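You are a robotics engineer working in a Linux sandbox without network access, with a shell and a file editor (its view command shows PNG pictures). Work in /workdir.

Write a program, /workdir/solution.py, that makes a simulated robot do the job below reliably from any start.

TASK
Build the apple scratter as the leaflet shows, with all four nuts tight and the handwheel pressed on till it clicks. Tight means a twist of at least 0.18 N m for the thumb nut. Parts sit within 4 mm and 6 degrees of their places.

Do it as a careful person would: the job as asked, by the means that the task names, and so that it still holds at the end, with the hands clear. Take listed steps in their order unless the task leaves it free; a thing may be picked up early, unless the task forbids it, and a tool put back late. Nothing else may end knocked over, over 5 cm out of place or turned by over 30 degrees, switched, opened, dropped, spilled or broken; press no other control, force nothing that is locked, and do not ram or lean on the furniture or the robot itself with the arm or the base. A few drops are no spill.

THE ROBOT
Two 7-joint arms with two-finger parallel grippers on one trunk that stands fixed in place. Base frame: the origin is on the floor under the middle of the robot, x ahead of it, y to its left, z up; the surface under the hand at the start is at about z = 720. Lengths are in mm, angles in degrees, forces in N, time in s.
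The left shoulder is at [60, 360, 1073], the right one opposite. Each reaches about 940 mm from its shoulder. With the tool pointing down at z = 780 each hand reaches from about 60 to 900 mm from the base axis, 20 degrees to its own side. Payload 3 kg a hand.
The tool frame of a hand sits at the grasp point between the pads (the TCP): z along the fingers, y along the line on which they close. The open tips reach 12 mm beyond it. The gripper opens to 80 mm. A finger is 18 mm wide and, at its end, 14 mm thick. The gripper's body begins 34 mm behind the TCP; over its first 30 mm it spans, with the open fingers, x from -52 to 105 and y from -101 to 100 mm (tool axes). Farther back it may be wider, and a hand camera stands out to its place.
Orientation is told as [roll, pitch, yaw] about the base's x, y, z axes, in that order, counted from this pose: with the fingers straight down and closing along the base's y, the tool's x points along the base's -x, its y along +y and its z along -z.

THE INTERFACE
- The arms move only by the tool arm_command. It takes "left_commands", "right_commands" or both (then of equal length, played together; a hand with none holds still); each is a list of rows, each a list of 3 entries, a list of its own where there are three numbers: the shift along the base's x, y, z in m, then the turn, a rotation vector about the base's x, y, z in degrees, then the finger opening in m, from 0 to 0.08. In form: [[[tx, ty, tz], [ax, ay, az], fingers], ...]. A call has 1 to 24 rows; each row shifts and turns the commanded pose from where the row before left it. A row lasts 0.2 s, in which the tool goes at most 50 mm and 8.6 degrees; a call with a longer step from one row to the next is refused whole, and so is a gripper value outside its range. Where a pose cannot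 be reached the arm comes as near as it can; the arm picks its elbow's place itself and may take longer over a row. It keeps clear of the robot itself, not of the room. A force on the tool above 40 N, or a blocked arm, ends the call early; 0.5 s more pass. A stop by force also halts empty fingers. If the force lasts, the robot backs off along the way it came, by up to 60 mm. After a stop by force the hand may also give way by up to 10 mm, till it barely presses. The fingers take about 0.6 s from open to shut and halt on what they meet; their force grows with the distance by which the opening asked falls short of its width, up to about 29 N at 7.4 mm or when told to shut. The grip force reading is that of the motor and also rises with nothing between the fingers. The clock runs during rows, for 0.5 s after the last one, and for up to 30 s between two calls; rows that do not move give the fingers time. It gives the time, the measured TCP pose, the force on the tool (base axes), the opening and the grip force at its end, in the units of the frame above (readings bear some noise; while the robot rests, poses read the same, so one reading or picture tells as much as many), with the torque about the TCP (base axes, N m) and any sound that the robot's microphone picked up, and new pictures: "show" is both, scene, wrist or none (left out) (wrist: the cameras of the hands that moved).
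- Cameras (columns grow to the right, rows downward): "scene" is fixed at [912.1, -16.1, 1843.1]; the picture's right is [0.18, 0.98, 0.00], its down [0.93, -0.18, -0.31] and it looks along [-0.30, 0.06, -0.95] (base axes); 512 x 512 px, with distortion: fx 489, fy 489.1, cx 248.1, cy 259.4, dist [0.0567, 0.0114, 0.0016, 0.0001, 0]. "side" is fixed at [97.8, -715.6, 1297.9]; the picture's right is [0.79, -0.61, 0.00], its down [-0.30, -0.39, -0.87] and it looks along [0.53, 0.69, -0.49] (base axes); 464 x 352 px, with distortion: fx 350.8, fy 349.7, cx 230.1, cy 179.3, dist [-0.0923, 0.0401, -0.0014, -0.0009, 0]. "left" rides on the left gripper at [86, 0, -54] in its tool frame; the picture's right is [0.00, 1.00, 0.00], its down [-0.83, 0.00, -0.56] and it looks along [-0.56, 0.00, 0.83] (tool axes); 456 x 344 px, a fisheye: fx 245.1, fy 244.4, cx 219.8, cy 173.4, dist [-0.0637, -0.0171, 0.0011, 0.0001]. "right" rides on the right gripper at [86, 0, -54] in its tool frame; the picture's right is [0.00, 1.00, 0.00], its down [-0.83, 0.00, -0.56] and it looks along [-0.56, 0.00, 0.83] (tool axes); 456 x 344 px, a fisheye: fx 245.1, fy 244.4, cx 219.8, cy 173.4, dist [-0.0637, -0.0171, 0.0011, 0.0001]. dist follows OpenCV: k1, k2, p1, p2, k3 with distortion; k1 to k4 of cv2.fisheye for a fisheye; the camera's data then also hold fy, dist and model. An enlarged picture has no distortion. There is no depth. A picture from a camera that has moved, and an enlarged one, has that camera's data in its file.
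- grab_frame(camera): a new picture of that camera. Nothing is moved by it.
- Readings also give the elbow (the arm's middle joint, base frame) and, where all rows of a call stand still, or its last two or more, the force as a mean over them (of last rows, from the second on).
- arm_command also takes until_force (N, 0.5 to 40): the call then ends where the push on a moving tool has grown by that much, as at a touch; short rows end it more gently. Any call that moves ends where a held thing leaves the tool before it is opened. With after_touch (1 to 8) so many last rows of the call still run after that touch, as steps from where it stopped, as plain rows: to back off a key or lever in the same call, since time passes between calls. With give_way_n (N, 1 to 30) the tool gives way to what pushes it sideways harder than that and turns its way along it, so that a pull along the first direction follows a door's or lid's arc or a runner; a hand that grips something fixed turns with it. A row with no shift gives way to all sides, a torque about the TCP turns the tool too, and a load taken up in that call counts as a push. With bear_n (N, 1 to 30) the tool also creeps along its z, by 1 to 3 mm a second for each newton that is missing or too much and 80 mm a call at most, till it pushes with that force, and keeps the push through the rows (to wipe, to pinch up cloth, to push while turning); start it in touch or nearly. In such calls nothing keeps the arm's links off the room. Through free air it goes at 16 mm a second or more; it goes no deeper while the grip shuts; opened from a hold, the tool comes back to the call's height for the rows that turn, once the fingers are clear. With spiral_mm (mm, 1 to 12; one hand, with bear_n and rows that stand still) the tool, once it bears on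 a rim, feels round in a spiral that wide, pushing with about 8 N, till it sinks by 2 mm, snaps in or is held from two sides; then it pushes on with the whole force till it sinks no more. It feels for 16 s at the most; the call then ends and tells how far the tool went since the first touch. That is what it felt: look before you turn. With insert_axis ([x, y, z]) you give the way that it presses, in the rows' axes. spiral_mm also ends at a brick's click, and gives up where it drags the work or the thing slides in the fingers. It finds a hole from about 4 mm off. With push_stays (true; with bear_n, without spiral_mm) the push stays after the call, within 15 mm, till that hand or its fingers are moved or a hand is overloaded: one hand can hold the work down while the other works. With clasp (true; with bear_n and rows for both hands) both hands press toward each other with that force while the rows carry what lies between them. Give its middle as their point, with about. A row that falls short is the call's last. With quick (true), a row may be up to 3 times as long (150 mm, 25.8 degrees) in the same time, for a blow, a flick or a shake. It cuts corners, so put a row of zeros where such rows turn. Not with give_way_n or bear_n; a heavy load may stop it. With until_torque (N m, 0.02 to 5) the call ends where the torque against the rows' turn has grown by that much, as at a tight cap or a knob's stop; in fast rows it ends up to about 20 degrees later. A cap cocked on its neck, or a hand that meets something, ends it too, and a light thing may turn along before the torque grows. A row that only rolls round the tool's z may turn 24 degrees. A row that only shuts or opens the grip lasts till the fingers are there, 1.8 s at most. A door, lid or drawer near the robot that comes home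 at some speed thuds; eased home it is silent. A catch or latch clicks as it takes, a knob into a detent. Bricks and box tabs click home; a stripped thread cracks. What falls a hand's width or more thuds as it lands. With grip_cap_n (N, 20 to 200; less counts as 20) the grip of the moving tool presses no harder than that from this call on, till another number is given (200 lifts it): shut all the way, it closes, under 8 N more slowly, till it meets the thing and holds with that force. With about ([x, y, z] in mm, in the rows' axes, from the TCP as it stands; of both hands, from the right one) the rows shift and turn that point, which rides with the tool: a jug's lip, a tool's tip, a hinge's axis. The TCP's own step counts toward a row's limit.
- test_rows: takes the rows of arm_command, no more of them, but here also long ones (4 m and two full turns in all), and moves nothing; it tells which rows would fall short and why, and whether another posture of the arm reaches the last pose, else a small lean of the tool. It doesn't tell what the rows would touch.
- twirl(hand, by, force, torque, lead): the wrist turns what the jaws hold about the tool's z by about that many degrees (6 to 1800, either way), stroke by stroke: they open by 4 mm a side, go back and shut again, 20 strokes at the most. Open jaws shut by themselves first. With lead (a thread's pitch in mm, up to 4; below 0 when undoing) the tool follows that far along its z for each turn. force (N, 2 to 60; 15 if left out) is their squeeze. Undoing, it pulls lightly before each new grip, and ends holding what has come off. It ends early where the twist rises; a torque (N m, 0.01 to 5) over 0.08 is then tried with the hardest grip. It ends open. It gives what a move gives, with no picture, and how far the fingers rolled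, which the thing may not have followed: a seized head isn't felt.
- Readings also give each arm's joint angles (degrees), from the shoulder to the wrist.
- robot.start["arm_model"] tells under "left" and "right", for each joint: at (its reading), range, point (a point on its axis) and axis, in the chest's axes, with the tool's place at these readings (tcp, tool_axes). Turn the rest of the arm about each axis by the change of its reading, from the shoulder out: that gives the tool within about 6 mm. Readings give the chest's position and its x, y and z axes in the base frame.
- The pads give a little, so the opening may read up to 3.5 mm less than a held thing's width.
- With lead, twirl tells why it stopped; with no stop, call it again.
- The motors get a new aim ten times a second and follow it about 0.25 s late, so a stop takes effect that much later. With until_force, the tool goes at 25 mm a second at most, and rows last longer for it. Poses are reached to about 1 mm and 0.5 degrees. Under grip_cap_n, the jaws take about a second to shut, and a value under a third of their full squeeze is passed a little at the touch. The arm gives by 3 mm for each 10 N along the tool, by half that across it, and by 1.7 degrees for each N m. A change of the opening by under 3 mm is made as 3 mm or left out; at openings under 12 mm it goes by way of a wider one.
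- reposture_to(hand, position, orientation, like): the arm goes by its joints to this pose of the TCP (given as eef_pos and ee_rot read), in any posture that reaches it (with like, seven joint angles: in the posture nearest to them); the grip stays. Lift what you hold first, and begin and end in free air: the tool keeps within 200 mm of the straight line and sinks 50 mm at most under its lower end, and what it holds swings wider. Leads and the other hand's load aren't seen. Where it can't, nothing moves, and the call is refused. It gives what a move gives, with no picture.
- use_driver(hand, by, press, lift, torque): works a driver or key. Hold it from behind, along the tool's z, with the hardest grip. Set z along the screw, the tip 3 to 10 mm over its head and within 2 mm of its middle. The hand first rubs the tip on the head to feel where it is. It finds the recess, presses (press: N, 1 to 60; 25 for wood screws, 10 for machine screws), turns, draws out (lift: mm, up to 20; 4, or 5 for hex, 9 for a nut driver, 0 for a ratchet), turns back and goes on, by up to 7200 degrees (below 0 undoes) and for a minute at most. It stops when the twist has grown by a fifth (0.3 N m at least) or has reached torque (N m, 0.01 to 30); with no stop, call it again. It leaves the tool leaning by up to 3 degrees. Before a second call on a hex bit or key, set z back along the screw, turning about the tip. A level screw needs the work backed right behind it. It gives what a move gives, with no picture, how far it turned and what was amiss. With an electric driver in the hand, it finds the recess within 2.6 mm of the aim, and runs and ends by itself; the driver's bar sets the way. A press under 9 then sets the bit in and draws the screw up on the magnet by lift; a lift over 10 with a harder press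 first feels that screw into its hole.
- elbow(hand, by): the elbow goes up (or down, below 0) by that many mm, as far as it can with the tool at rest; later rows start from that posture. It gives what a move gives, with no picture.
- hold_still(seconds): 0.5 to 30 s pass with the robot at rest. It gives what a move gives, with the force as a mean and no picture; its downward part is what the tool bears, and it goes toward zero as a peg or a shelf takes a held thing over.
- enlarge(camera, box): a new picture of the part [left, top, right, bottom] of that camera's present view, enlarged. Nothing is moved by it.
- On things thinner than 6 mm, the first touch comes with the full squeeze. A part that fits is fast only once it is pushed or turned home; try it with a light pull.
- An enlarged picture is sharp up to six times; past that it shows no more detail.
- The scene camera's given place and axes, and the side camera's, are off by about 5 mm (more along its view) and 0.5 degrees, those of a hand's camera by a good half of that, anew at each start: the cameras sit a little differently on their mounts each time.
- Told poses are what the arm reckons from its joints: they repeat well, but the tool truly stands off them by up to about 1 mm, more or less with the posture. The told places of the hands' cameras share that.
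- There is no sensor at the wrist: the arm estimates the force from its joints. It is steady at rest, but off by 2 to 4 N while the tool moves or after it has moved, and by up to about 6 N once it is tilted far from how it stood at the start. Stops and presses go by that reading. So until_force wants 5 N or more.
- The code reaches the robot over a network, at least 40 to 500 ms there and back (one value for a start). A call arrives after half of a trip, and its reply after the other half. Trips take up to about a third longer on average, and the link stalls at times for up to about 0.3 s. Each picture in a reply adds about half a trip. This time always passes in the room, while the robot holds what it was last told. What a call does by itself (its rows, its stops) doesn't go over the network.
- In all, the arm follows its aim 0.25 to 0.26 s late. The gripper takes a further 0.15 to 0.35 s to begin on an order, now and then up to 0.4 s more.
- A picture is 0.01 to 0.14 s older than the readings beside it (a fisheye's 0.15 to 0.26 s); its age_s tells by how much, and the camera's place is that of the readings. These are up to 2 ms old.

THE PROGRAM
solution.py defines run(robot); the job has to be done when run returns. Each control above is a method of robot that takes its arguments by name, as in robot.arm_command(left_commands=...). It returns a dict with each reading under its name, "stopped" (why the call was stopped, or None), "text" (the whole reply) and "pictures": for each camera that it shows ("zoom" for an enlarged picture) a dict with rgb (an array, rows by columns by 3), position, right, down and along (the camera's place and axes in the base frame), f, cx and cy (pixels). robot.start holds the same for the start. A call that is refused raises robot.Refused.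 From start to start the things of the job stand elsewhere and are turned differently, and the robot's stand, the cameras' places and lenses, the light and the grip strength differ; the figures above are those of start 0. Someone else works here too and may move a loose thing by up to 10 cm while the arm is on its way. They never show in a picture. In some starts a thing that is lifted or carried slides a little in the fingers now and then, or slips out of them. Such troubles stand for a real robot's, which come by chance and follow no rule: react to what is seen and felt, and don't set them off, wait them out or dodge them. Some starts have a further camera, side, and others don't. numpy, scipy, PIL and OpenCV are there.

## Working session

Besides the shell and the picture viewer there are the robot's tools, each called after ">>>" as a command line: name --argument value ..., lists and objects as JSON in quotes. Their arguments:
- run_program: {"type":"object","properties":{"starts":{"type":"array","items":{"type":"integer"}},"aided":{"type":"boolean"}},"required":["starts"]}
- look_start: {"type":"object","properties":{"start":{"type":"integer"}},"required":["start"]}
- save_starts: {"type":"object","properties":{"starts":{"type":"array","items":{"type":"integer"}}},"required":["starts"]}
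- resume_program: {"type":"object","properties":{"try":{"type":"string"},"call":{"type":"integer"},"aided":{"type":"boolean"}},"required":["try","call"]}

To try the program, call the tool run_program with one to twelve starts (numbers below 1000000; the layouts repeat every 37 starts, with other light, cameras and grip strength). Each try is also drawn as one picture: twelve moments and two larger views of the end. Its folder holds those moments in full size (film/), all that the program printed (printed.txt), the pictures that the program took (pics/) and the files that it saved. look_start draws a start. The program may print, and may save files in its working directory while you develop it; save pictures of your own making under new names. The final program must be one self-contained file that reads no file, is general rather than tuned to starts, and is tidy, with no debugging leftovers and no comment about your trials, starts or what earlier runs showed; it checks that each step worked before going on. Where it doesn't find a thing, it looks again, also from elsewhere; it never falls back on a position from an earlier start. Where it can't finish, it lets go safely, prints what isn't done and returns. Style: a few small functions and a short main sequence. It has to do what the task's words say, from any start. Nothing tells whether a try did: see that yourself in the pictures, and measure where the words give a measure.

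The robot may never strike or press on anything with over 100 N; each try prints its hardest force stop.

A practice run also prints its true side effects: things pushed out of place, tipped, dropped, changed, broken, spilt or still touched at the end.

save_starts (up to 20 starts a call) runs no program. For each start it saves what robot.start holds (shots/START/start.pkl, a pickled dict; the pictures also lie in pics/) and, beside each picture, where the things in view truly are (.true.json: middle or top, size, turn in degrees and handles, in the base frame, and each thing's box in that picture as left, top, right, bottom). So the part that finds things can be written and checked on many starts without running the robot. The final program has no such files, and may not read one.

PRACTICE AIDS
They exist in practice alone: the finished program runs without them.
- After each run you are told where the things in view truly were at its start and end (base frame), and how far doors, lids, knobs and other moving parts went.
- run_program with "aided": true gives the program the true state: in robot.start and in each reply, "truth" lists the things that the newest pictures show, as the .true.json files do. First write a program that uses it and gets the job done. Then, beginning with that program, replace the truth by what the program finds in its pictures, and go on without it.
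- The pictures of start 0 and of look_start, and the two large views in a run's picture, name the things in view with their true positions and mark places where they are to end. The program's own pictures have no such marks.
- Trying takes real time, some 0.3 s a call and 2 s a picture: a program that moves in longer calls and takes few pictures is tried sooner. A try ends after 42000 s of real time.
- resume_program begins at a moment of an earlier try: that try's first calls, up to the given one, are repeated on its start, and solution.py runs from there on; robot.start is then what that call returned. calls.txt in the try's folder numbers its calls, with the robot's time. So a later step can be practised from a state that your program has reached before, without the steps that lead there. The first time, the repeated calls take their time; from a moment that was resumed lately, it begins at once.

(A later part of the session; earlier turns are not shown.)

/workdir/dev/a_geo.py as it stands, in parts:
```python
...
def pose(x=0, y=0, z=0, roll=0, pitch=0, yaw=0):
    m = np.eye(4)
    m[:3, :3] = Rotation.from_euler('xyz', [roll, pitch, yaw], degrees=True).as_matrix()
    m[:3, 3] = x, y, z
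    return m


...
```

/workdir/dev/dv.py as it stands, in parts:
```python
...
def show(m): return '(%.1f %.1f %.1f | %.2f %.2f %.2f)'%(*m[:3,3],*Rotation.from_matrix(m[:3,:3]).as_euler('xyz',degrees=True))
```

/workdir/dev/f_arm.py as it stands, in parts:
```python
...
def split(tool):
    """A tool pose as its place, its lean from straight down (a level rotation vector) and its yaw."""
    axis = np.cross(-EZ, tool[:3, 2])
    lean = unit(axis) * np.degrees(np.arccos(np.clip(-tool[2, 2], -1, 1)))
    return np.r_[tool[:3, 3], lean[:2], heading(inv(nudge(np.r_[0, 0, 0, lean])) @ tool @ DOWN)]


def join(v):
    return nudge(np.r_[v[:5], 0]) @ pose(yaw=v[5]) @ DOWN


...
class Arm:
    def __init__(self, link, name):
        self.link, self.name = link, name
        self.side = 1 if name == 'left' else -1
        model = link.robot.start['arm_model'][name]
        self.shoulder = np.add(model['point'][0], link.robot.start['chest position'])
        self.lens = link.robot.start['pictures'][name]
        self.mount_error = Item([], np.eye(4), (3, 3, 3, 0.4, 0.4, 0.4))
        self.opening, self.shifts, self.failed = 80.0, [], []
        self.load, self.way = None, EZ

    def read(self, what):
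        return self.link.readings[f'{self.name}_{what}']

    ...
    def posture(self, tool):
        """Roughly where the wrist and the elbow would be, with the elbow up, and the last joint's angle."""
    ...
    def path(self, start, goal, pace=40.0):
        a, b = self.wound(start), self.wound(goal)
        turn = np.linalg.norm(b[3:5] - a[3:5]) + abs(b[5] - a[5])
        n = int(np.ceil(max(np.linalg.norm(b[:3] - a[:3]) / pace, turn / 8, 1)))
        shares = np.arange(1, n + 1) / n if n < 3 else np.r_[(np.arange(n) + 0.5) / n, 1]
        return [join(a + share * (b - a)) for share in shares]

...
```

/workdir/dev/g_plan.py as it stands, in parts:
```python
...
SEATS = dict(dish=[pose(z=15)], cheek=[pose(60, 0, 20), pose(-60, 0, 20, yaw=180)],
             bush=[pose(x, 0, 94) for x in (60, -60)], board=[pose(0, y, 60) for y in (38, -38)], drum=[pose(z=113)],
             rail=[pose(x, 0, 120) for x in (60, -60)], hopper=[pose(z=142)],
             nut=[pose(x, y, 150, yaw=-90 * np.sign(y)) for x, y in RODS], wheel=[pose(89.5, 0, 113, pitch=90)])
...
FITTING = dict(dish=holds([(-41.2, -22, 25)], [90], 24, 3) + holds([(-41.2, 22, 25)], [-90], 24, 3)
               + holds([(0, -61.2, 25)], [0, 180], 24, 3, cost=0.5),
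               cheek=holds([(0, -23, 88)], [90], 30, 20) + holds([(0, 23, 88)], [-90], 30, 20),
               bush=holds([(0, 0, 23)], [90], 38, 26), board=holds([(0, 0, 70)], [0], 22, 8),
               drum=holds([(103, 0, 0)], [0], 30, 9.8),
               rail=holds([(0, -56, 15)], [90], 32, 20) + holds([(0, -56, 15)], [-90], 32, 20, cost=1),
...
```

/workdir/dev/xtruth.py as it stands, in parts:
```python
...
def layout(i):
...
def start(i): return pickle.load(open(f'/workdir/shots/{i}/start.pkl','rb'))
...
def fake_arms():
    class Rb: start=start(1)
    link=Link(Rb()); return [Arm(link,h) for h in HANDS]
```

```bash
cd /workdir; cat dev/xlog.py; cat dev/xtruth.py; cat /tmp/steps.py /tmp/p6.py /tmp/map.py; ls runs; ls shots | head -50
```

```text
import pickle, time, sys, traceback
np.set_printoptions(suppress=True,precision=2,linewidth=220)
_log=open('log.txt','w',buffering=1); _S=dict(n=0,calls=0,t=0,link=None,arms=None,bench=None)
def log(*a): print(f'[{_S["calls"]} {_S["t"]:.0f}s]',*a,file=_log)
def show(m): return '(%.1f %.1f %.1f | %.1f %.1f %.1f)'%(*m[:3,3],*Rotation.from_matrix(m[:3,:3]).as_euler('xyz',degrees=True))
def draw(view,items,others=(),label=''):
    im=(255*(view.rgb[:,:,::-1]/255)**.75).astype(np.uint8).copy()
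    for e in gather([view],items,others,2):
        w=e.nearest(np.zeros(e.count),max(0.4,e.pixel))[1]
        for q,k in zip(view.project(e.points),w):
            cv2.circle(im,(int(q[0]*16),int(q[1]*16)),12,(255,255,0) if k>.4 else (255,0,255),-1,cv2.LINE_AA,4)
    cv2.putText(im,label,(3,14),0,.45,(0,255,255))
    return im
_call=Link.call
def _logged(self,name,**a):
    r=_call(self,name,**a)
    _S['calls']+=1; _S['t']=r.get('time_s',_S['t'])
    if name not in('enlarge','test_rows') and (r.get('stopped') or r.get('heard')):
        h='left' if 'left_commands' in a or a.get('hand')=='left' else 'right'
        log('     ',name,'in',[f.name for f in traceback.extract_stack()[-5:-1] if f.name not in('send','go','w')][-2:],'STOP',str(r.get('stopped'))[:90],'heard',r.get('heard'),'F',r.get(h+'_force'),'T',r.get(h+'_ft_torque'),'at',r.get(h+'_eef_pos'))
    if name=='test_rows' and 'every row' not in r['text']: log('      test_rows',r['text'][:200])
    return r
Link.call=_logged
_refine=refine
def refine(views,items,others=(),mounts=(),rounds=(1.0,0.5)):
    before=[i.pose.copy() for i in items]
    _refine(views,items,others,mounts,rounds)
    f=sys._getframe(1); who=f.f_code.co_name
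    if who=='fit_turned': return
    if who=='feel':
        if f.f_locals['item'] is f.f_locals['still']: return
        items=[f.f_locals['still'],f.f_locals['slid']]; before=[f.f_locals['tool']]*2; who+=' gap %.1f'%f.f_locals['arm'].read('finger_gap')
    if who=='sight': before=[f.f_locals['part'].pose]
    if who=='aim': before=[f.f_locals['bench'].base,before[1]]
    _S['n']+=1
    log(f'   #{_S["n"]} {who}',*[f'{as_step(inv(b)@i.pose)} m={i.match:.2f}/{i.seen:.2f}' for b,i in zip(before,items)],*[as_step(m.pose) for m in mounts])
    if len(views)==1: cv2.imwrite(f'd{_S["n"]:03d}.jpg',draw(views[0],items[-1:] if who.startswith('feel') else items,others,f'{_S["n"]} {who}'),[1,88])
def _wrap(name,before=None,after=None):
    real=globals()[name]
    def w(*a,**k):
        if before: before(*a,**k)
        try: r=real(*a,**k)
        except Trouble as e:
            if not getattr(e,'seen',0): e.seen=1; log('TROUBLE in',name,e); _state()
            raise
        if after: after(r,*a,**k)
        return r
    globals()[name]=w
def _state():
    b,arms=_S['bench'],_S['arms']
    if b: pickle.dump(dict(base=b.base,built=b.built,untight=b.untight,loose=[(p.kind,p.pose) for p in b.loose],fixed=[(p.kind,p.pose) for p in b.fixed],mounts=[a.mount_error.pose for a in arms],shifts=[a.shifts for a in arms],openings=[a.opening for a in arms]),open(f'state_{_S["calls"]}.pkl','wb'))
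def _co(arms,bench,m):
    _S.update(arms=arms,bench=bench); _state()
    log(f'{"FIT" if m.seat is not None else "STAGE"} {m.part.kind} {m.arm.name} score {m.score:.1f} from {show(m.part.pose)} tool {show(m.tool@DOWN)} open {m.hold.opening} to {show(m.goal)}')
_wrap('carry_out',_co)
_wrap('tighten',lambda arms,b:(_state(),log('TIGHTEN',b.untight[0][:2,3],[window(a,b,b.untight[0]) for a in arms])))
_wrap('nut_height',after=lambda r,*a:log('      height %.2f'%r))
_wrap('off_seat',after=lambda r,arm,b,seat:log('      off seat',as_step(inv(b.base@seat)@arm.tool@arm.load.grip),'F',arm.read('force')))
_wrap('close_in',after=lambda r,arms,d:log('      close_in',d,[round(float(np.dot(a.read('force'),a.way)),1) for a in arms]))
def _fl(r,b,views):
    log('FOUND',r,'base',show(b.base),' '.join(f'{p.kind}({p.pose[0,3]:.0f},{p.pose[1,3]:.0f},{heading(p.pose):.0f})' for p in b.loose+b.fixed))
    if not r or b.built: pickle.dump([dict(picture={**v.lens,'rgb':np.uint8(v.rgb)},mount=v.mount_error.pose) for v in views],open(f'views_{_S["calls"]}.pkl','wb'))
_wrap('find_loose',after=_fl)
for _n in ('next_move','survey','first_survey','lay_down','park'): _wrap(_n)
_run=run
def run(robot):
    t=time.process_time(); _run(robot); log('END cpu %.0f'%(time.process_time()-t))
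NAMES={'scratter base':'base','pulp dish':'dish','oak cheek':'cheek','top rail':'rail','bronze bush':'bush','breast board':'board','studded drum':'drum','green hopper':'hopper','thumb nut':'nut','red handwheel':'wheel'}
def layout(i):
    seen={}
    for f in glob.glob(f'/workdir/shots/{i}/pics/*.true.json'):
        for t in json.load(open(f))['things']: seen[(t['name'],tuple(t['centre']))]=t
    out=[]
    for t in seen.values():
        k=NAMES[t['name']]
        out.append((k,pose(t['centre'][0],t['centre'][1]+16.5,758,yaw=-90) if k=='drum' else pose(*t['centre'][:2],t['foot_top_z'][0],yaw=t['yaw'])))
    return out
def start(i): return pickle.load(open(f'/workdir/shots/{i}/start.pkl','rb'))
SURVEYED=sorted(int(f.split('start')[1].split('/')[0]) for f in glob.glob('/workdir/runs/01[78]_start*/views.pkl'))
def survey(i,calibrated=True):
    o=pickle.load(open(glob.glob(f'/workdir/runs/01[78]_start{i}/views.pkl')[0],'rb'))
    mounts={h:Item([],np.eye(4),(3,3,3,.4,.4,.4)) for h in HANDS}
    views=[View(v['picture'],mounts[v['hand']],v['gap']) for v in o]
    for v,r in zip(views,o): v.tag,v.hand=r['tag'],r['hand']
    if calibrated:
        lay=layout(i); b=single('base',[m for k,m in lay if k=='base'][0],(3,3,0,0,0,3))
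        refine([v for v in views if v.tag=='cal'],[b],[(SHAPES[k],m) for k,m in lay if k=='cheek'],list(mounts.values()),rounds=(5,4,3,2,1.5,1,.7))
    return views,mounts
WHEELS=pickle.load(open('/tmp/wheels.pkl','rb')); WH={0:(811,-305,-126),1:(814,-366,122),2:(830,-285,-9),3:(885,-255,125),5:(849,-198,115),6:(797,-452,34),7:(781,-230,62),9:(864,-229,-132),11:(813,-325,96),14:(942,-252,-84),16:(803,-402,-81),22:(807,-343,128),26:(941,-370,144),33:(665,-210,-81)}
def bench_of(i):
    lay=layout(i); d=[m for k,m in lay if k=='drum'][0]
    w=WH.get(i) or (*WHEELS[i][:2],i*77)
    loose=[Part(k,m) for k,m in lay if k!='base']+[Part('wheel',pose(w[0],w[1],720,yaw=w[2]))]
    leaf={2:(816,32),3:(893,74)}.get(i,(d[0,3]+101,d[1,3]-16.5-209))
    fixed=[Part('leaflet',pose(*leaf,720)),Part('cradle',d)]+[Part('rack',m) for k,m in lay if k=='board']
    return Bench([m for k,m in lay if k=='base'][0],[],loose,fixed)
def fake_arms():
    class Rb: start=start(1)
    link=Link(Rb()); return [Arm(link,h) for h in HANDS]
import re,sys
for f in sys.argv[1:]:
    print('==',f); cur=''
    for l in open(f'/workdir/runs/{f}/log.txt'):
        m=re.match(r'\[(\d+) (\d+)s\] +(.*)',l)
        if not m: continue
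        c,t,r=m.groups(); w=r.split()
        if w[0] in('FIT','STAGE','TIGHTEN'):
            if cur: print(cur)
            cur=f'{c} {t}s {w[0][0]} {w[1]} {w[2][0]} {w[4] if w[0]!="TIGHTEN" else ""}'
        elif w[0]=='TROUBLE': cur+=' !!'+r[8:]
        elif w[0][0]=='#':
            ms=re.findall(r'm=([\d.]+)',r); vs=[[float(x) for x in v.split()] for v in re.findall(r'\[([^\]]*)\]',r)]
            if w[1]=='sight': cur+=f' | sight {ms[0]}'
            if w[1]=='feel':
                k=int(float(ms[1])>float(ms[0])+.02); big=max(map(abs,vs[k])); cur+=f' f{ms[k][1:]}'+(f'({big:.1f})' if big>1.2 else '')
            if w[1]=='aim': cur+=f' a{ms[0][1:]}'+(f'({max(map(abs,vs[0])):.1f})' if max(map(abs,vs[0]))>1.5 else '')
            if w[1]=='seen_off_seat': cur+=f' seen {ms[1]} '+' '.join('%.1f'%(b-a) for a,b in zip(vs[0][:3],vs[1][:3]))
        elif w[0]=='off': cur+=' <%.1f>'%float(re.findall(r'\[([^\]]*)\]',r)[0].split()[2])
        elif 'STOP' in w and 'twirl' not in r: cur+=' S' if 'as much as was asked' in r else ' STOP:'+r[r.index('STOP')+5:][:70]
    print(cur)
exec(open('/workdir/dev/dv.py').read()); exec(open('/workdir/dev/xtruth.py').read())
arms=fake_arms()
def desc(m):
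    return f'{m.part.kind}({m.part.pose[0,3]:.0f},{m.part.pose[1,3]:.0f}){m.arm.name[0]} {m.score:.1f}'+(f' l{tilt(m.hold.pose@DOWN):.0f}' if tilt(m.hold.pose@DOWN)>1 else '')+(' o' if m.hold.slack[1,3] else '')+(' c' if m.hold.slack[1,2] else '')+(' spoke' if m.hold.width==7.4 else '')
for i in map(int,sys.argv[1:]):
    b=bench_of(i); t=time.time(); line=''; n=0; worst=0
    try:
      while len(b.built)<16 and n<30:
        t1=time.time(); m=next_move(arms,b); n+=1; worst=max(worst,time.time()-t1)
        b.loose.remove(m.part)
        if m.goal[2,3]<TABLE+5:
            b.loose.append(Part(m.part.kind,m.goal)); line+=f' @{len(b.built)}[{desc(m)}]' if m.score<5 or len(b.built) else f' {m.part.kind[0]}'
        else:
            b.built.append((m.part.kind,inv(b.base)@m.goal))
            if m.score<2: line+=f' FIT[{desc(m)}]'
    except Trouble as e: line+=f' TROUBLE {e}'
    print(i,line,f'{time.time()-t:.0f}s/{worst:.0f}',flush=True)
exec(open('/workdir/dev/dv.py').read()); exec(open('/workdir/dev/xtruth.py').read())
def plan_map(b,label='',s=.5):
    im=np.full((int(900*s),int(1200*s),3),235,np.uint8)
    P=lambda p:np.int32(np.c_[(600-p[:,1])*s,(1100-p[:,0])*s])
    for t in sorted(b.things(),key=lambda t:t.kind not in('rack','cradle','leaflet')):
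        for h in t.shape.hulls: cv2.polylines(im,[cv2.convexHull(P(carry(t.pose,h.points)))],True,(0,0,0) if t.kind not in('rack','cradle','leaflet') else (150,150,150),1)
    for y in (360,-360): cv2.circle(im,tuple(P(np.array([[60,y]]))[0].tolist()),int(795*s),(0,0,255))
    cv2.putText(im,label,(3,14),0,.5,(255,0,0)); return im
if __name__=='__main__': tile([plan_map(bench_of(int(i)),i) for i in sys.argv[1:]],3)
003_start1
004_start1
005_start1
006_start1
007_start1
008_start1
009_start1
010_start1
011_start1
012_start1
013_start1
014_start1
015_start1
016_start1
017_start0
017_start11
017_start16
017_start22
018_start1
018_start14
018_start15
018_start2
018_start26
018_start3
018_start33
018_start4
018_start5
018_start6
018_start7
018_start9
019_start0
020_start1
020_start16
021_start1
0
1
10
11
12
13
14
15
16
17
18
19
2
20
21
22
23
24
25
26
27
28
29
3
30
31
32
33
34
35
36
4
5
6
7
8
9
```

```bash
cd /workdir; python3 /tmp/steps.py 020_start1 020_start16; sed -n 1,30p runs/020_start1/log.txt | cut -c1-330; cat dev/x5.py; cat runs/021_start1/printed.txt | head -40
```

```text
== 020_start1
41 71s S rail r 11.9 | sight 0.92 f.94 f.93 | sight 0.94
63 130s S nut r 9.0 | sight 0.87 f.86 f.87 STOP:stopped in row 9 (right hand): the force on the tool passed its limit  | sight 0.86
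80 170s S nut l 8.9 | sight 0.83 f.85(1.8) f.87 S | sight 0.89
101 220s F dish l 7.8 | sight 0.86 f.85 f.82 a.81 a.82 a.82 f.78 <0.8> S f.79 <-0.4> seen 0.87 -0.6 -0.1 -0.5
132 276s F cheek l 10.9 | sight 0.89 f.86 f.91 a.76 a.78 a.77 f.91 <137.2> f.90 <-0.5> seen 0.86 -0.2 0.0 -0.0
168 346s F cheek r 11.8 | sight 0.90 f.88 f.89 a.66 a.66 a.67 f.90 <136.8> S f.90 <1.0> seen 0.86 0.5 -0.7 0.3
208 427s F bush r 5.9 | sight 0.91 f.89 f.91 a.71 a.72 a.70 f.89 <22.7> S f.98 <0.0> seen 0.85 -0.0 0.8 -0.6
243 492s F bush r 5.9 | sight 0.89 f.88 f.89 a.70 a.69 a.70 f.89 <22.4> f.97 <0.6> seen 0.76 -0.3 0.3 0.5
280 561s F board l 8.6 | sight 0.87 f.96 f.92 a.75 a.75 a.73 f.92 <56.4> S f.93 <-0.3> seen 0.92 -0.5 0.1 -0.6
309 614s F board l 11.9 | sight 0.88 f.97 f.94 a.77 a.76 a.77 f.95 <56.0> f.94 <-0.2> seen 0.95 0.1 0.2 -0.2
343 678s F drum l 10.9 | sight 0.76 f.75(1.3) f.72 a.74 a.72 a.71 f.75 <32.6> f.78 <1.3> seen 0.63 -0.4 0.4 -0.6
379 742s F rail r 4.9 | sight 0.91 f.92 f.94 a.73 a.73 a.74 f.92 <37.4> S f.92 <0.5> seen 0.88 0.1 -0.1 -0.5
413 807s F rail r 4.9 | sight 0.84 f.93 f.95 a.72 a.72 a.71 f.95 <37.5> S f.93 <0.7> seen 0.89 -0.2 0.1 0.5
441 856s F hopper r 11.9 | sight 0.76 f.66(1.4) f.69 a.73 a.76 a.76 f.70 <15.2> S f.61 <1.2> seen 0.75 0.8 -0.2 0.3
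476 919s F nut r 10.0 | sight 0.86 f.94 f.92 a.71 a.73 a.73 S f.93 <6.9>
505 976s T [ 6 
583 1240s F nut l 9.9 | sight 0.86 f.93 f.91 a.66(1.6) a.67 a.67 S f.92 <7.4>
619 1307s T [-60. - 
669 1472s F nut r 9.8 | sight 0.82 f.92 f.94 a.72 a.73 a.72 S f.94 <7.5>
700 1531s T [60. 8 
754 1728s F nut l 5.3 | sight 0.88 STOP:stopped in row 7 (left hand): the arm was blocked (forearm on somethin !!in carry_out the hand does not get at the nut
783 1782s F nut l 5.5 | sight 0.90 STOP:stopped in row 7 (left hand): the arm was blocked (forearm on somethin !!in carry_out the hand does not get at the nut
809 1841s F nut l 5.1 | sight 0.90 STOP:stopped in row 7 (left hand): the arm was blocked (forearm on somethin !!in carry_out the hand does not get at the nut
835 1898s F nut l 5.4 | sight 0.87 STOP:stopped in row 7 (left hand): the arm was blocked (forearm on somethin !!in carry_out the hand does not get at the nut
864 1959s F nut l 5.9 | sight 0.75 !!in carry_out the hand does not get at the nut
889 2002s F nut l 5.1 | sight 0.78 !!in carry_out the hand does not get at the nut
914 2055s F nut l 3.8 | sight 0.79 !!in carry_out the hand does not get at the nut
939 2106s F nut l 2.6 | sight 0.85 STOP:stopped in row 7 (left hand): the arm was blocked (forearm on somethin !!in carry_out the hand does not get at the nut
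966 2162s S nut r 11.6 | sight 0.88 f.88 f.88 S | sight 0.87
983 2201s F nut r 9.8 | sight 0.86 STOP:stopped in row 4 (right hand): the arm was blocked (forearm on somethi !!in carry_out the hand does not get at the nut
1010 2246s F nut r 9.8 | sight 0.82 f.90 f.94 a.71 a.72 a.72 f.94 <44.7> f.93 <4.0>
1047 2296s T [-60. 8  !!in nut_height the nut is not on its rod
== 020_start16
38 67s F dish l 7.9 | sight 0.77 f.83 f.80 a.79 a.80 a.79 f.77 <1.2> S f.80 <0.0> seen 0.84 -0.3 -0.1 -0.2
69 133s F cheek l 11.9 | sight 0.89 f.92 f.94 a.73 a.73 a.73 f.93 <137.0> S f.84 <0.4> seen 0.86 0.4 -0.2 0.3
105 202s F cheek l 11.9 | sight 0.86 f.91 f.93 a.73 a.75 a.74 f.92 <137.1> S f.89 <-0.4> seen 0.88 0.5 0.8 -0.1
138 263s F bush r 5.9 | sight 0.85 f.86 f.89 a.72 a.74 a.74 f.86 <22.5> S f.97 <0.4> seen 0.77 0.1 0.1 0.3
179 340s F bush r 5.9 | sight 0.90 f.88 f.86 a.72 a.71 a.71 f.83 <22.2> f.95 <-0.4> seen 0.91 -0.4 -0.3 -1.0
208 392s F board l 8.9 | sight 0.88 f.96 f.94 a.72 a.71 a.72 f.95 <56.0> S f.94 <0.6> seen 0.89 -0.2 0.1 -0.3
241 456s F board l 11.9 | sight 0.87 f.96 f.93 a.79 a.78 a.78 f.92 <56.4> f.94 <-0.3> seen 0.90 0.3 0.3 -0.4
271 511s F drum l 11.9 | sight 0.71 f.67(3.2) f.76 a.63 a.67 a.68 f.77 <31.7> S f.77 <1.0> seen 0.65 -0.6 0.7 -0.2
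301 564s F rail l 4.9 | sight 0.77 f.90(1.4) f.94 a.71 a.73 a.72 f.94 <37.6> S f.91 <0.4> seen 0.86 0.3 0.7 0.3
336 630s F rail r 4.8 | sight 0.89 f.93 f.94 a.76 a.77 a.76 f.94 <37.3> S f.92 <0.9> seen 0.87 -0.6 0.1 0.4
371 696s F hopper r 12.0 | sight 0.73 f.59 f.68 a.62 a.65 a.66 f.65 <14.8> S f.61 <0.2> seen 0.73 0.2 0.3 -0.4
405 757s F nut l 10.0 | sight 0.86 f.94 f.92 a.70 a.71 a.70 S f.92 <10.2> <10.2> f.93 a.71 a.71 S f.93 <10.5> <10.5> f.92 a.72 a.71 S f.93 <11.3> <11.3> f.92 a.71 a.72 S f.92 <7.3>
484 892s T [-60. -  !!in nut_height the nut is not on its rod
535 1021s T [-60. - 
561 1127s F nut r 9.9 | sight 0.84 f.89 f.91 a.69 a.69 a.69 S f.91 <7.3>
595 1192s T [ 6 
644 1355s F nut l 5.2 | sight 0.87 f.91 f.95 a.74 a.77 a.75 S f.95 <7.6>
675 1415s T [-60. 8 
729 1609s F nut l 3.3 | sight 0.85 f.91 f.90 a.72 a.72 a.73 S f.93 <7.5>
765 1679s T [60. 8 
808 1818s F wheel r 10.5 | sight 0.71 f.77 f.77 a.72 a.66 a.65 f.76 <16.4> f.77 <1.5> STOP:None heard snap F [4.1, 10.5, 1.0] T [-0.42, -0.15, -0.32] at [417.7,  seen 0.71 0.3 -0.7 1.9
[36 64s]    #1 calibrate [ 2.3  -1.43  0.   -0.   -0.    0.05] m=0.73/5.11 [ 1.26 -0.76  1.03 -0.23  0.03 -0.06] [ 2.97 -1.38  3.18 -0.21  0.06  0.05]
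[41 71s] FOUND True base (550.6 1.0 719.7 | 0.0 0.0 -78.0) hopper(524,-424,88) cheek(575,207,92) cheek(556,154,-93) dish(656,432,59) board(550,261,0) board(550,301,-0) drum(742,225,-91) rail(546,-150,90) rail(628,-226,86) wheel(813,-366,122) bush(485,-285,61) bush(355,-69,59) nut(721,-57,-8) nut(794,-47,-8) nut(589,-292,-8) nut(
[41 71s] STAGE rail right score 11.9 from (545.5 -149.6 719.8 | 0.0 0.0 89.9) tool (545.5 -149.6 734.8 | -0.0 0.0 -0.1) open 32 to (340.0 160.0 720.0 | 0.0 0.0 0.0)
[46 98s]    #2 sight [-0.56 -0.77  0.01 -0.   -0.    0.03] m=0.92/0.45
[53 109s]    #3 feel gap 20.0 [ 0.48 -0.62 -0.03 -0.01  0.03  0.28] m=0.94/0.26 [ 0.54 -0.62 -0.09 -0.02  0.04  0.28] m=0.94/0.26
[56 116s]    #4 feel gap 20.0 [-0.32 -0.34  0.11 -0.01 -0.11 -0.04] m=0.93/0.26 [-0.32 -0.34  0.11 -0.01 -0.11 -0.04] m=0.93/0.26
[63 130s]    #5 sight [-0.35  0.14  0.08  0.    0.    0.07] m=0.94/0.45
[63 130s] STAGE nut right score 9.0 from (793.8 -46.9 719.9 | 0.0 -0.0 -8.0) tool (791.0 -48.0 742.2 | 8.0 -10.0 22.0) open 38 to (380.0 -200.0 720.0 | 0.0 0.0 0.0)
[66 143s]    #6 sight [ 1.05  1.06 -0.03  0.   -0.   -0.  ] m=0.87/0.52
[72 152s]    #7 feel gap 25.0 [ 1.19  0.24 -0.85  0.22 -0.   -0.08] m=0.86/0.35 [ 1.19  0.24 -0.85  0.22 -0.   -0.08] m=0.86/0.35
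[75 161s]    #8 feel gap 25.0 [ 0.   -0.12 -0.34  0.21 -0.01 -0.07] m=0.87/0.35 [ 0.28 -0.08 -0.53  0.2   0.06 -0.07] m=0.86/0.35
[77 167s]       arm_command in ['lay_down'] STOP stopped in row 9 (right hand): the force on the tool passed its limit at 40 N (the reading heard None F [0.1, -0.6, -0.9] T [0.06, -0.08, 0.0] at [379.4, -199.3, 742.6]
[80 170s]    #9 sight [ 1.1   0.44 -0.08 -0.   -0.   -0.  ] m=0.86/0.52
[80 170s] STAGE nut left score 8.9 from (849.1 239.2 719.9 | 0.0 -0.0 -8.0) tool (859.1 261.8 743.3 | -8.0 -20.0 -38.0) open 80 to (380.0 360.0 720.0 | 0.0 0.0 180.0)
[85 186s]    #10 sight [ 0.76 -0.26  0.01  0.   -0.    0.  ] m=0.83/0.54
[93 200s]    #11 feel gap 25.2 [-0.58 -0.24 -1.83  0.19  0.65 -0.12] m=0.85/0.38 [-0.38 -0.22 -1.99  0.19  0.74 -0.12] m=0.86/0.38
[96 211s]    #12 feel gap 25.2 [-0.17 -0.17 -0.07  0.18 -0.03 -0.12] m=0.87/0.38 [-0.17 -0.17 -0.07  0.18 -0.03 -0.12] m=0.87/0.38
[98 216s]       arm_command in ['lay_down'] STOP stopped in row 9 (left hand): the force on the tool changed by as much as was asked; the c heard None F [0.2, 0.1, -0.2] T [0.24, 0.17, -0.14] at [386.4, 360.1, 741.1]
[101 220s]    #13 sight [ 0.77 -0.16 -0.05  0.   -0.    0.  ] m=0.89/0.54
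[101 220s] FIT dish left score 7.8 from (656.3 431.9 719.8 | 0.0 -0.0 58.9) tool (658.7 478.6 744.8 | 0.0 0.0 -31.1) open 24 to (550.6 1.0 734.7 | -0.0 -0.0 102.0)
[104 230s]    #14 sight [ 0.44  2.02 -0.24  0.   -0.    0.11] m=0.86/0.64
[112 243s]    #15 feel gap 3.0 [-0.3  -0.08  0.65 -0.01 -0.43  0.32] m=0.85/0.47 [-0.44 -0.15  0.83  0.07 -0.38  0.41] m=0.86/0.47
[115 252s]    #16 feel gap 3.0 [-0.13  0.27 -0.31 -0.02  0.23  0.15] m=0.82/0.47 [-0.13  0.27 -0.31 -0.02  0.23  0.15] m=0.82/0.47
[117 254s]    #17 aim [ 0.33  0.23  0.27 -0.    0.   -0.06] m=0.81/0.15 [-0.03 -0.3  -0.2   0.    0.06  0.09] m=0.75/0.47
[122 264s]    #18 aim [-0.15 -0.02  0.07 -0.    0.    0.02] m=0.82/0.13 [-0.09 -0.11  0.08 -0.    0.15  0.  ] m=0.73/0.47
[123 264s]    #19 aim [ 0.02 -0.01  0.03 -0.    0.    0.  ] m=0.82/0.13 [-0.04 -0.06  0.05  0.    0.03  0.  ] m=0.73/0.47
[127 270s]    #20 feel gap 3.0 [ 0.47  0.46 -0.2   0.06  0.66  0.01] m=0.78/0.41 [ 0.53  0.46 -0.2   0.06  0.75  0.01] m=0.78/0.41
[127 270s]       off seat [-0.67 -0.61  0.8  -0.51 -0.04  0.19] F [0.4, 0.9, -0.6]
[128 272s]       arm_command in ['carry_out', 'insert'] STOP stopped in row 2 (left hand): the force on the tool changed by as much as was asked; the c heard None F [-0.6, -0.1, 0.9] T [0.23, -0.21, 0.05] at [581.7, -35.4, 759.7]
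[129 272s]    #21 feel gap 3.0 [ 0.03 -0.27 -0.08  0.    0.13  0.06] m=0.79/0.41 [ 0.03 -0.27 -0.08  0.    0.13  0.06] m=0.79/0.41

def run(robot):
    np.set_printoptions(suppress=True,precision=0,linewidth=200)
    link=Link(robot); L,R=Arm(link,'left'),Arm(link,'right')
    def st(tag,arm=R): print(f'{tag:10s} t={link.readings["time_s"]:.1f}',split(arm.tool),np.array(arm.read('joint angles')),'elbow off',np.array(arm.read('elbow'))-arm.posture(arm.tool)[1])
    L.go(pose(400,480,1080)@DOWN); st('L park',L)
    P=pose(400,-480,1080)@DOWN
    goals=[pose(700,0,930,yaw=100),pose(340,160,900,yaw=90),pose(550,-50,900,yaw=-60),pose(800,-200,900,yaw=180,pitch=30)]
    for g in goals:
        R.go(P); st('park'); R.go(g@DOWN); st('goal')
    r=link.call('elbow',hand='right',by=200); st('elbow'); print(r['text'][:150])
    for g in goals[:3]:
        R.go(g@DOWN); st('goal')
        r=link.call('elbow',hand='right',by=200); st('elbow')
        j=R.read('joint angles'); a=np.degrees(np.arctan2(*(R.tool[:2,3]-R.shoulder[:2])[::-1]))
        r=link.call('reposture_to',hand='right',position=R.read('eef_pos'),orientation=R.read('ee_rot'),like=[a,j[1],0,j[3],0,j[5],R.posture(R.tool)[2]]); st('repost')
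    print(r['text'][:150])
    r=link.call('reposture_to',hand='right',position=[400,-480,1080],orientation=[0,0,0],like=[-19,-30,0,150,0,60,19]); st('repark')
    R.go(pose(1100,-480,1080)@DOWN); st('far'); print(link.readings['text'][:300])
    R.go(pose(-100)@R.tool); st('back 100')
L park     t=2.6 [ 399.  480. 1081.    0.   -0.    0.] [ -6. -35. -12. 150.  -8.  65. -13.] elbow off [-13.  42.  -3.]
park       t=5.0 [ 400. -480. 1080.    0.   -0.    0.] [ -7. -35. -11. 150.  -7.  64. -13.] elbow off [-12. -38.  -2.]
goal       t=9.1 [699.  -0. 930.  -0.   0. 100.] [ 22.  42.  10.  78.  -8.  61. -67.] elbow off [ 10. -17.  -2.]
park       t=13.1 [ 401. -480. 1080.   -0.   -0.   -0.] [ -7. -35. -11. 150.  -7.  64. -13.] elbow off [-12. -39.  -3.]
goal       t=17.5 [340. 161. 900.  -0.   0.  90.] [ 39.  22.  23. 118. -13.  43. -20.] elbow off [ 38. -20.  -4.]
park       t=21.9 [ 401. -480. 1080.    0.   -0.    0.] [ -7. -35. -12. 150.  -7.  64. -14.] elbow off [-13. -38.  -2.]
goal       t=25.5 [550. -50. 900.  -0.   0. -60.] [ 12.  20.  20. 120. -10.  42. 100.] elbow off [ 18. -30.  -2.]
park       t=29.1 [ 400. -480. 1081.    0.    0.    0.] [ -8. -34. -11. 150.  -6.  65. -14.] elbow off [-12. -36.  -3.]
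goal       t=36.0 [ 800. -199.  900.    0.  -30.  180.] [  13.   39.   -2.   98.  -19.   14. -151.] elbow off [ 0.  0. -0.]
elbow      t=37.0 [ 800. -199.  900.    0.  -30.  180.] [  13.   39.   -2.   99.  -19.   14. -151.] elbow off [ 0.  0. -1.]
time_s: 37.0
left_eef_pos: [399.4, 480.1, 1080.5]
left_ee_rot: [0.0, 0.0, 0.0]
left_force: [0.7, 0.1, 0.3]
left_ft_torque: [0.09, -0.04, -0.14]
left_f
goal       t=40.8 [700.  -0. 931.  -0.   0. 100.] [ 36.  42.  -9.  78.   6.  61. -74.] elbow off [-9. 16. -2.]
elbow      t=41.6 [700.  -0. 931.  -0.   0. 100.] [ 36.  42.  -9.  78.   6.  61. -74.] elbow off [-9. 16. -2.]
repost     t=42.7 [700.  -1. 931.  -0.   0. 100.] [ 29.  42.   0.  78.  -0.  61. -71.] elbow off [ 0. -0. -1.]
goal       t=45.7 [340. 160. 900.   0.  -0.  90.] [ 56.  20.   6. 118.  -3.  41. -26.] elbow off [10. -5. -0.]
elbow      t=46.6 [340. 160. 900.   0.  -0.  90.] [ 56.  20.   6. 118.  -3.  41. -26.] elbow off [ 9. -5. -0.]
repost     t=47.5 [340. 160. 900.   0.  -0.  90.] [ 59.  20.   3. 118.  -2.  41. -27.] elbow off [ 4. -2. -0.]
goal       t=52.3 [550. -49. 900.  -0.  -0. -60.] [ 58.  21. -26. 120.  14.  41.  83.] elbow off [-25.  39.  -4.]
elbow      t=53.2 [550. -50. 900.  -0.  -0. -60.] [ 58.  21. -26. 120.  14.  41.  83.] elbow off [-25.  39.  -4.]
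repost     t=54.8 [549. -50. 900.  -0.   0. -60.] [ 33.  19.  -1. 121.   0.  41.  92.] elbow off [-1.  1. -0.]
time_s: 54.8
left_eef_pos: [399.5, 480.1, 1080.5]
left_ee_rot: [0.0, 0.0, 0.0]
left_force: [0.3, 0.5, 0.2]
left_ft_torque: [0.13, 0.17, -0.4]
left_fin
repark     t=57.9 [ 400. -480. 1080.    0.   -0.   -0.] [  6. -37. -23. 150. -15.  66.  -6.] elbow off [-24. -83. -10.]
far        t=61.3 [ 825. -480. 1080.   -0.    0.    0.] [ -3.  58. -18.  28.  15.  95. -12.] elbow off [  3.   3. -11.]
time_s: 61.3
left_eef_pos: [399.3, 480.2, 1080.6]
left_ee_rot: [0.0, 0.0, 0.0]
left_force: [0.8, 0.2, 0.1]
left_ft_torque: [0.05, 0.06, -0.11]
left_finger_gap: 80.0
left_grip_force: 0.1
```

```bash
cd /workdir; cat dev/dv.py; sed -n 55,90p runs/020_start1/calls.txt | cut -c1-260; ls runs/020_start1 | head -20; ls runs/020_start1/pics | head
```

```text
import glob,pickle,json,sys,time,os
for _f in sorted(glob.glob('/workdir/dev/[a-w]_*.py')): exec(compile(open(_f).read(),_f,'exec'))
np.set_printoptions(suppress=True,precision=2,linewidth=200)
def load(f):
    if f.endswith('.pkl'): return pickle.load(open(f,'rb'))
    p={k:(np.array(v) if isinstance(v,list) else v) for k,v in json.load(open(f[:-4]+'.json')).items()}
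    p['rgb']=cv2.imread(f)[:,:,::-1]; return p
def tile(ims,cols,out='/tmp/a.png'):
    H=max(i.shape[0] for i in ims);W=max(i.shape[1] for i in ims)
    o=np.zeros((H*((len(ims)+cols-1)//cols),W*cols,3),np.uint8)
    for k,i in enumerate(ims): o[k//cols*H:k//cols*H+i.shape[0],k%cols*W:k%cols*W+i.shape[1]]=i
    cv2.imwrite(out,o)
def draw(view,items,others=(),scale=1,label='',gamma=0.75):
    im=(255*(view.rgb[:,:,::-1]/255)**gamma).astype(np.uint8).copy()
    if scale!=1: im=cv2.resize(im,None,fx=scale,fy=scale,interpolation=cv2.INTER_CUBIC)
    for e in gather([view],items,others,2):
        w=e.nearest(np.zeros(e.count),max(0.4,e.pixel))[1]
        for q,k in zip((view.project(e.points)+.5)*scale-.5,w):
            cv2.circle(im,(int(q[0]*16),int(q[1]*16)),14,(255,255,0) if k>.4 else (255,0,255),-1,cv2.LINE_AA,4)
    cv2.putText(im,label,(3,14),0,.45,(0,255,255))
    return im
def ortho(view,frame,half,size=540,grid=10,label='',gamma=0.7):
    s=size/(2*half); u=(np.arange(size)+.5)/s-half
    U,V=np.meshgrid(u,-u)
    im=view.sample(carry(frame,np.dstack([U,V,0*U])))[:,:,::-1]
    im=np.clip(255*(im/255.)**gamma,0,255).astype(np.uint8).copy()
    for g in np.arange(-(half//grid)*grid,half+1,grid):
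        for g2 in np.arange(-(half//grid)*grid,half+1,grid):
            cv2.circle(im,(int((g+half)*s),int((g2+half)*s)),1,(255,255,0) if g and g2 else (255,0,255),-1)
        if g%(2*grid)==0:
            cv2.putText(im,'%d'%g,(int((g+half)*s)-8,size-3),0,.35,(0,255,255)); cv2.putText(im,'%d'%g,(0,int((half-g)*s)+3),0,.35,(0,255,255))
    cv2.putText(im,label,(30,14),0,.5,(0,0,255))
    return im
def show(m): return '(%.1f %.1f %.1f | %.2f %.2f %.2f)'%(*m[:3,3],*Rotation.from_matrix(m[:3,:3]).as_euler('xyz',degrees=True))
55 116.4 s arm_command
56 116.5 s grab_frame
57 119.4 s arm_command
58 121.5 s arm_command
59 123.7 s arm_command
60 126.2 s arm_command
61 128.2 s arm_command
62 130.4 s arm_command
63 130.5 s enlarge
64 139.8 s arm_command
65 142.8 s arm_command
66 142.9 s enlarge
67 143.1 s test_rows
68 145.8 s arm_command
69 148.2 s arm_command
70 149.8 s arm_command
71 152.0 s arm_command
72 152.1 s enlarge
73 157.6 s arm_command
74 161.4 s arm_command
75 161.5 s enlarge
76 164.4 s arm_command
77 166.7 s arm_command
78 168.2 s arm_command
79 170.4 s arm_command
80 170.5 s enlarge
81 176.2 s arm_command
82 178.7 s arm_command
83 184.2 s arm_command
84 186.2 s arm_command
85 186.2 s enlarge
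86 186.4 s test_rows
87 189.2 s arm_command
88 191.4 s arm_command
89 193.6 s arm_command
90 196.0 s arm_command
calls.txt
d002.jpg
d003.jpg
d004.jpg
d005.jpg
d006.jpg
d007.jpg
d008.jpg
d009.jpg
d010.jpg
d011.jpg
d012.jpg
d013.jpg
d014.jpg
d015.jpg
d016.jpg
d017.jpg
d018.jpg
d019.jpg
d020.jpg
000_left.json
000_left.png
000_right.json
000_right.png
000_scene.json
000_scene.png
000_side.json
000_side.png
005_left.json
005_left.png
```

```bash
cd /workdir; cat > /tmp/q.py <<'E'
exec(open('/workdir/dev/dv.py').read()); exec(open('/workdir/dev/xtruth.py').read())
s=start(1); print(s['arm_model']['left']['range'],s['arm_model']['right']['range'])
arms=fake_arms()
def span(arm,t): return np.linalg.norm(arm.posture(t)[0]-arm.shoulder)
for i in range(37):
    lay=layout(i); base=[m for k,m in lay if k=='base'][0]
    way=base[:3,0]; arm=arms[int(way[1]<0)]
    best=None
    for yaw in range(0,360,15):
        t=base@SEATS['wheel'][0]@pose(yaw=yaw)@FITTING['wheel'][0].pose
        if best is None or t[2,0]>best[2,0]: best=t
    t=pose(*75*way)@best
    v=split(t); v[2]=1000; up=join(v); v[3:5]=0; upr=join(v)
    print(i,show(base),arm.name[0],'span',int(span(arm,best)),int(span(arm,t)),'straight',int(min(span(arm,p) for p in arm.path(t,up,10))),'upright',int(min(span(arm,p) for p in arm.path(t,upr,10))),'tw',int(arm.posture(t)[2]),int(arm.posture(upr)[2]))
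E
python3 /tmp/q.py
```

```text
[[-164.0, 164.0], [-99.0, 99.0], [-164.0, 164.0], [6.0, 174.0], [-164.0, 164.0], [-33.0, 179.0], [-209.0, 119.0]] [[-164.0, 164.0], [-99.0, 99.0], [-164.0, 164.0], [6.0, 174.0], [-164.0, 164.0], [-33.0, 179.0], [-209.0, 119.0]]
0 (624.0 48.0 720.0 | 0.00 0.00 -102.00) r span 496 473 straight 426 upright 437 tw 26 125
1 (550.0 1.0 720.0 | 0.00 0.00 -78.00) r span 536 549 straight 510 upright 476 tw 35 96
2 (517.0 21.0 720.0 | 0.00 0.00 -95.00) r span 432 422 straight 368 upright 364 tw 20 118
3 (621.0 11.0 720.0 | 0.00 0.00 -92.00) r span 530 526 straight 484 upright 475 tw 33 110
4 (632.0 49.0 720.0 | 0.00 0.00 -92.00) r span 545 535 straight 494 upright 491 tw 34 113
5 (616.0 113.0 720.0 | 0.00 0.00 -99.00) r span 518 490 straight 446 upright 459 tw 27 127
6 (590.0 -46.0 720.0 | 0.00 0.00 -87.00) r span 525 535 straight 494 upright 466 tw 33 100
7 (629.0 19.0 720.0 | 0.00 0.00 -87.00) r span 561 562 straight 523 upright 509 tw 37 105
8 (592.0 -74.0 720.0 | 0.00 0.00 -92.00) r span 504 511 straight 468 upright 443 tw 31 102
9 (577.0 115.0 720.0 | 0.00 0.00 -91.00) r span 518 501 straight 456 upright 461 tw 29 120
10 (561.0 -35.0 720.0 | 0.00 0.00 -89.00) r span 491 497 straight 452 upright 429 tw 29 104
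11 (512.0 4.0 720.0 | 0.00 0.00 77.00) l span 508 523 straight 482 upright 443 tw 31 96
12 (609.0 -43.0 720.0 | 0.00 0.00 -85.00) r span 551 562 straight 523 upright 495 tw 37 98
13 (626.0 111.0 720.0 | 0.00 0.00 -92.00) r span 553 535 straight 494 upright 499 tw 33 118
14 (597.0 52.0 720.0 | 0.00 0.00 -88.00) r span 534 529 straight 487 upright 479 tw 33 110
15 (667.0 72.0 720.0 | 0.00 0.00 -94.00) r span 569 555 straight 515 upright 517 tw 36 116
16 (384.0 -56.0 720.0 | 0.00 0.00 -114.00) r span 250 237 straight 118 upright 126 tw -6 -217
17 (601.0 -8.0 720.0 | 0.00 0.00 -83.00) r span 554 564 straight 525 upright 499 tw 37 99
18 (641.0 106.0 720.0 | 0.00 0.00 -93.00) r span 560 542 straight 501 upright 506 tw 34 119
19 (562.0 54.0 720.0 | 0.00 0.00 -85.00) r span 518 517 straight 474 upright 462 tw 32 108
20 (628.0 40.0 720.0 | 0.00 0.00 -95.00) r span 527 514 straight 471 upright 471 tw 31 116
21 (585.0 -100.0 720.0 | 0.00 0.00 -90.00) r span 510 523 straight 481 upright 447 tw 32 97
22 (537.0 -54.0 720.0 | 0.00 0.00 -86.00) r span 485 497 straight 453 upright 420 tw 29 99
23 (655.0 -7.0 720.0 | 0.00 0.00 -90.00) r span 567 568 straight 529 upright 516 tw 38 105
24 (583.0 75.0 720.0 | 0.00 0.00 -90.00) r span 517 507 straight 463 upright 461 tw 30 115
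25 (637.0 -40.0 720.0 | 0.00 0.00 -91.00) r span 546 550 straight 509 upright 492 tw 35 104
26 (683.0 -38.0 720.0 | 0.00 0.00 -91.00) r span 586 588 straight 551 upright 536 tw 41 103
27 (526.0 -100.0 720.0 | 0.00 0.00 -86.00) r span 480 498 straight 455 upright 408 tw 28 94
28 (600.0 53.0 720.0 | 0.00 0.00 -92.00) r span 519 508 straight 464 upright 462 tw 31 114
29 (586.0 37.0 720.0 | 0.00 0.00 -84.00) r span 541 543 straight 502 upright 486 tw 35 105
30 (585.0 0.0 720.0 | 0.00 0.00 -90.00) r span 508 508 straight 464 upright 450 tw 31 108
31 (583.0 -4.0 720.0 | 0.00 0.00 -82.00) r span 544 554 straight 514 upright 487 tw 36 99
32 (541.0 -81.0 720.0 | 0.00 0.00 -95.00) r span 448 454 straight 404 upright 379 tw 24 106
33 (686.0 -37.0 720.0 | 0.00 0.00 -89.00) r span 598 603 straight 567 upright 549 tw 43 101
34 (578.0 -34.0 720.0 | 0.00 0.00 -88.00) r span 510 517 straight 474 upright 451 tw 31 102
35 (618.0 -46.0 720.0 | 0.00 0.00 -85.00) r span 559 570 straight 532 upright 503 tw 38 97
36 (614.0 -2.0 720.0 | 0.00 0.00 -84.00) r span 561 568 straight 530 upright 508 tw 38 100
```

```bash
cd /workdir; cat > /tmp/q.py <<'E'
exec(open('/workdir/dev/dv.py').read()); exec(open('/workdir/dev/xtruth.py').read())
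r=[]
for i in range(37):
    for k,m in layout(i):
        r.append((int(min(np.hypot(m[0,3]-60,m[1,3]-y) for y in (360,-360))),i,k,int(m[0,3]),int(m[1,3])))
r.sort(); print(r[:20]); print(r[-25:])
E
python3 /tmp/q.py; python3 /tmp/map.py 15 33 26 14 16 11
```

```text
[(256, 20, 'rail', 291, -248), (258, 8, 'bush', 310, -294), (284, 21, 'rail', 324, -255), (288, 27, 'bush', 330, -461), (297, 24, 'dish', 354, 406), (297, 29, 'dish', 353, 414), (300, 32, 'bush', 347, -449), (307, 21, 'bush', 366, -385), (308, 22, 'bush', 338, -227), (318, 16, 'bush', 375, -314), (319, 29, 'bush', 371, -285), (327, 30, 'rail', 347, -202), (327, 35, 'rail', 356, -221), (328, 2, 'rail', 370, -251), (336, 35, 'dish', 396, 363), (342, 9, 'dish', 383, 473), (345, 22, 'dish', 404, 329), (347, 27, 'rail', 378, -219), (351, 11, 'bush', 380, -215), (352, 10, 'bush', 401, -269)]
[(809, 5, 'nut', 848, 174), (810, 28, 'nut', 806, 42), (811, 34, 'nut', 806, -40), (812, 10, 'nut', 800, -25), (816, 4, 'nut', 833, -97), (820, 27, 'nut', 808, 22), (821, 22, 'nut', 809, -23), (823, 17, 'nut', 846, -114), (826, 7, 'bush', 819, -34), (826, 14, 'nut', 812, 18), (828, 13, 'nut', 809, -7), (830, 23, 'nut', 836, -64), (832, 23, 'nut', 817, -13), (832, 25, 'nut', 881, 222), (833, 14, 'nut', 864, -139), (836, 3, 'nut', 829, 31), (840, 22, 'nut', 888, 217), (842, 4, 'nut', 826, -9), (843, 26, 'nut', 834, -25), (848, 3, 'nut', 847, -44), (851, 33, 'nut', 838, -15), (852, 33, 'nut', 867, -84), (861, 5, 'nut', 865, -53), (861, 26, 'nut', 914, 249), (873, 15, 'nut', 874, 43)]
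```

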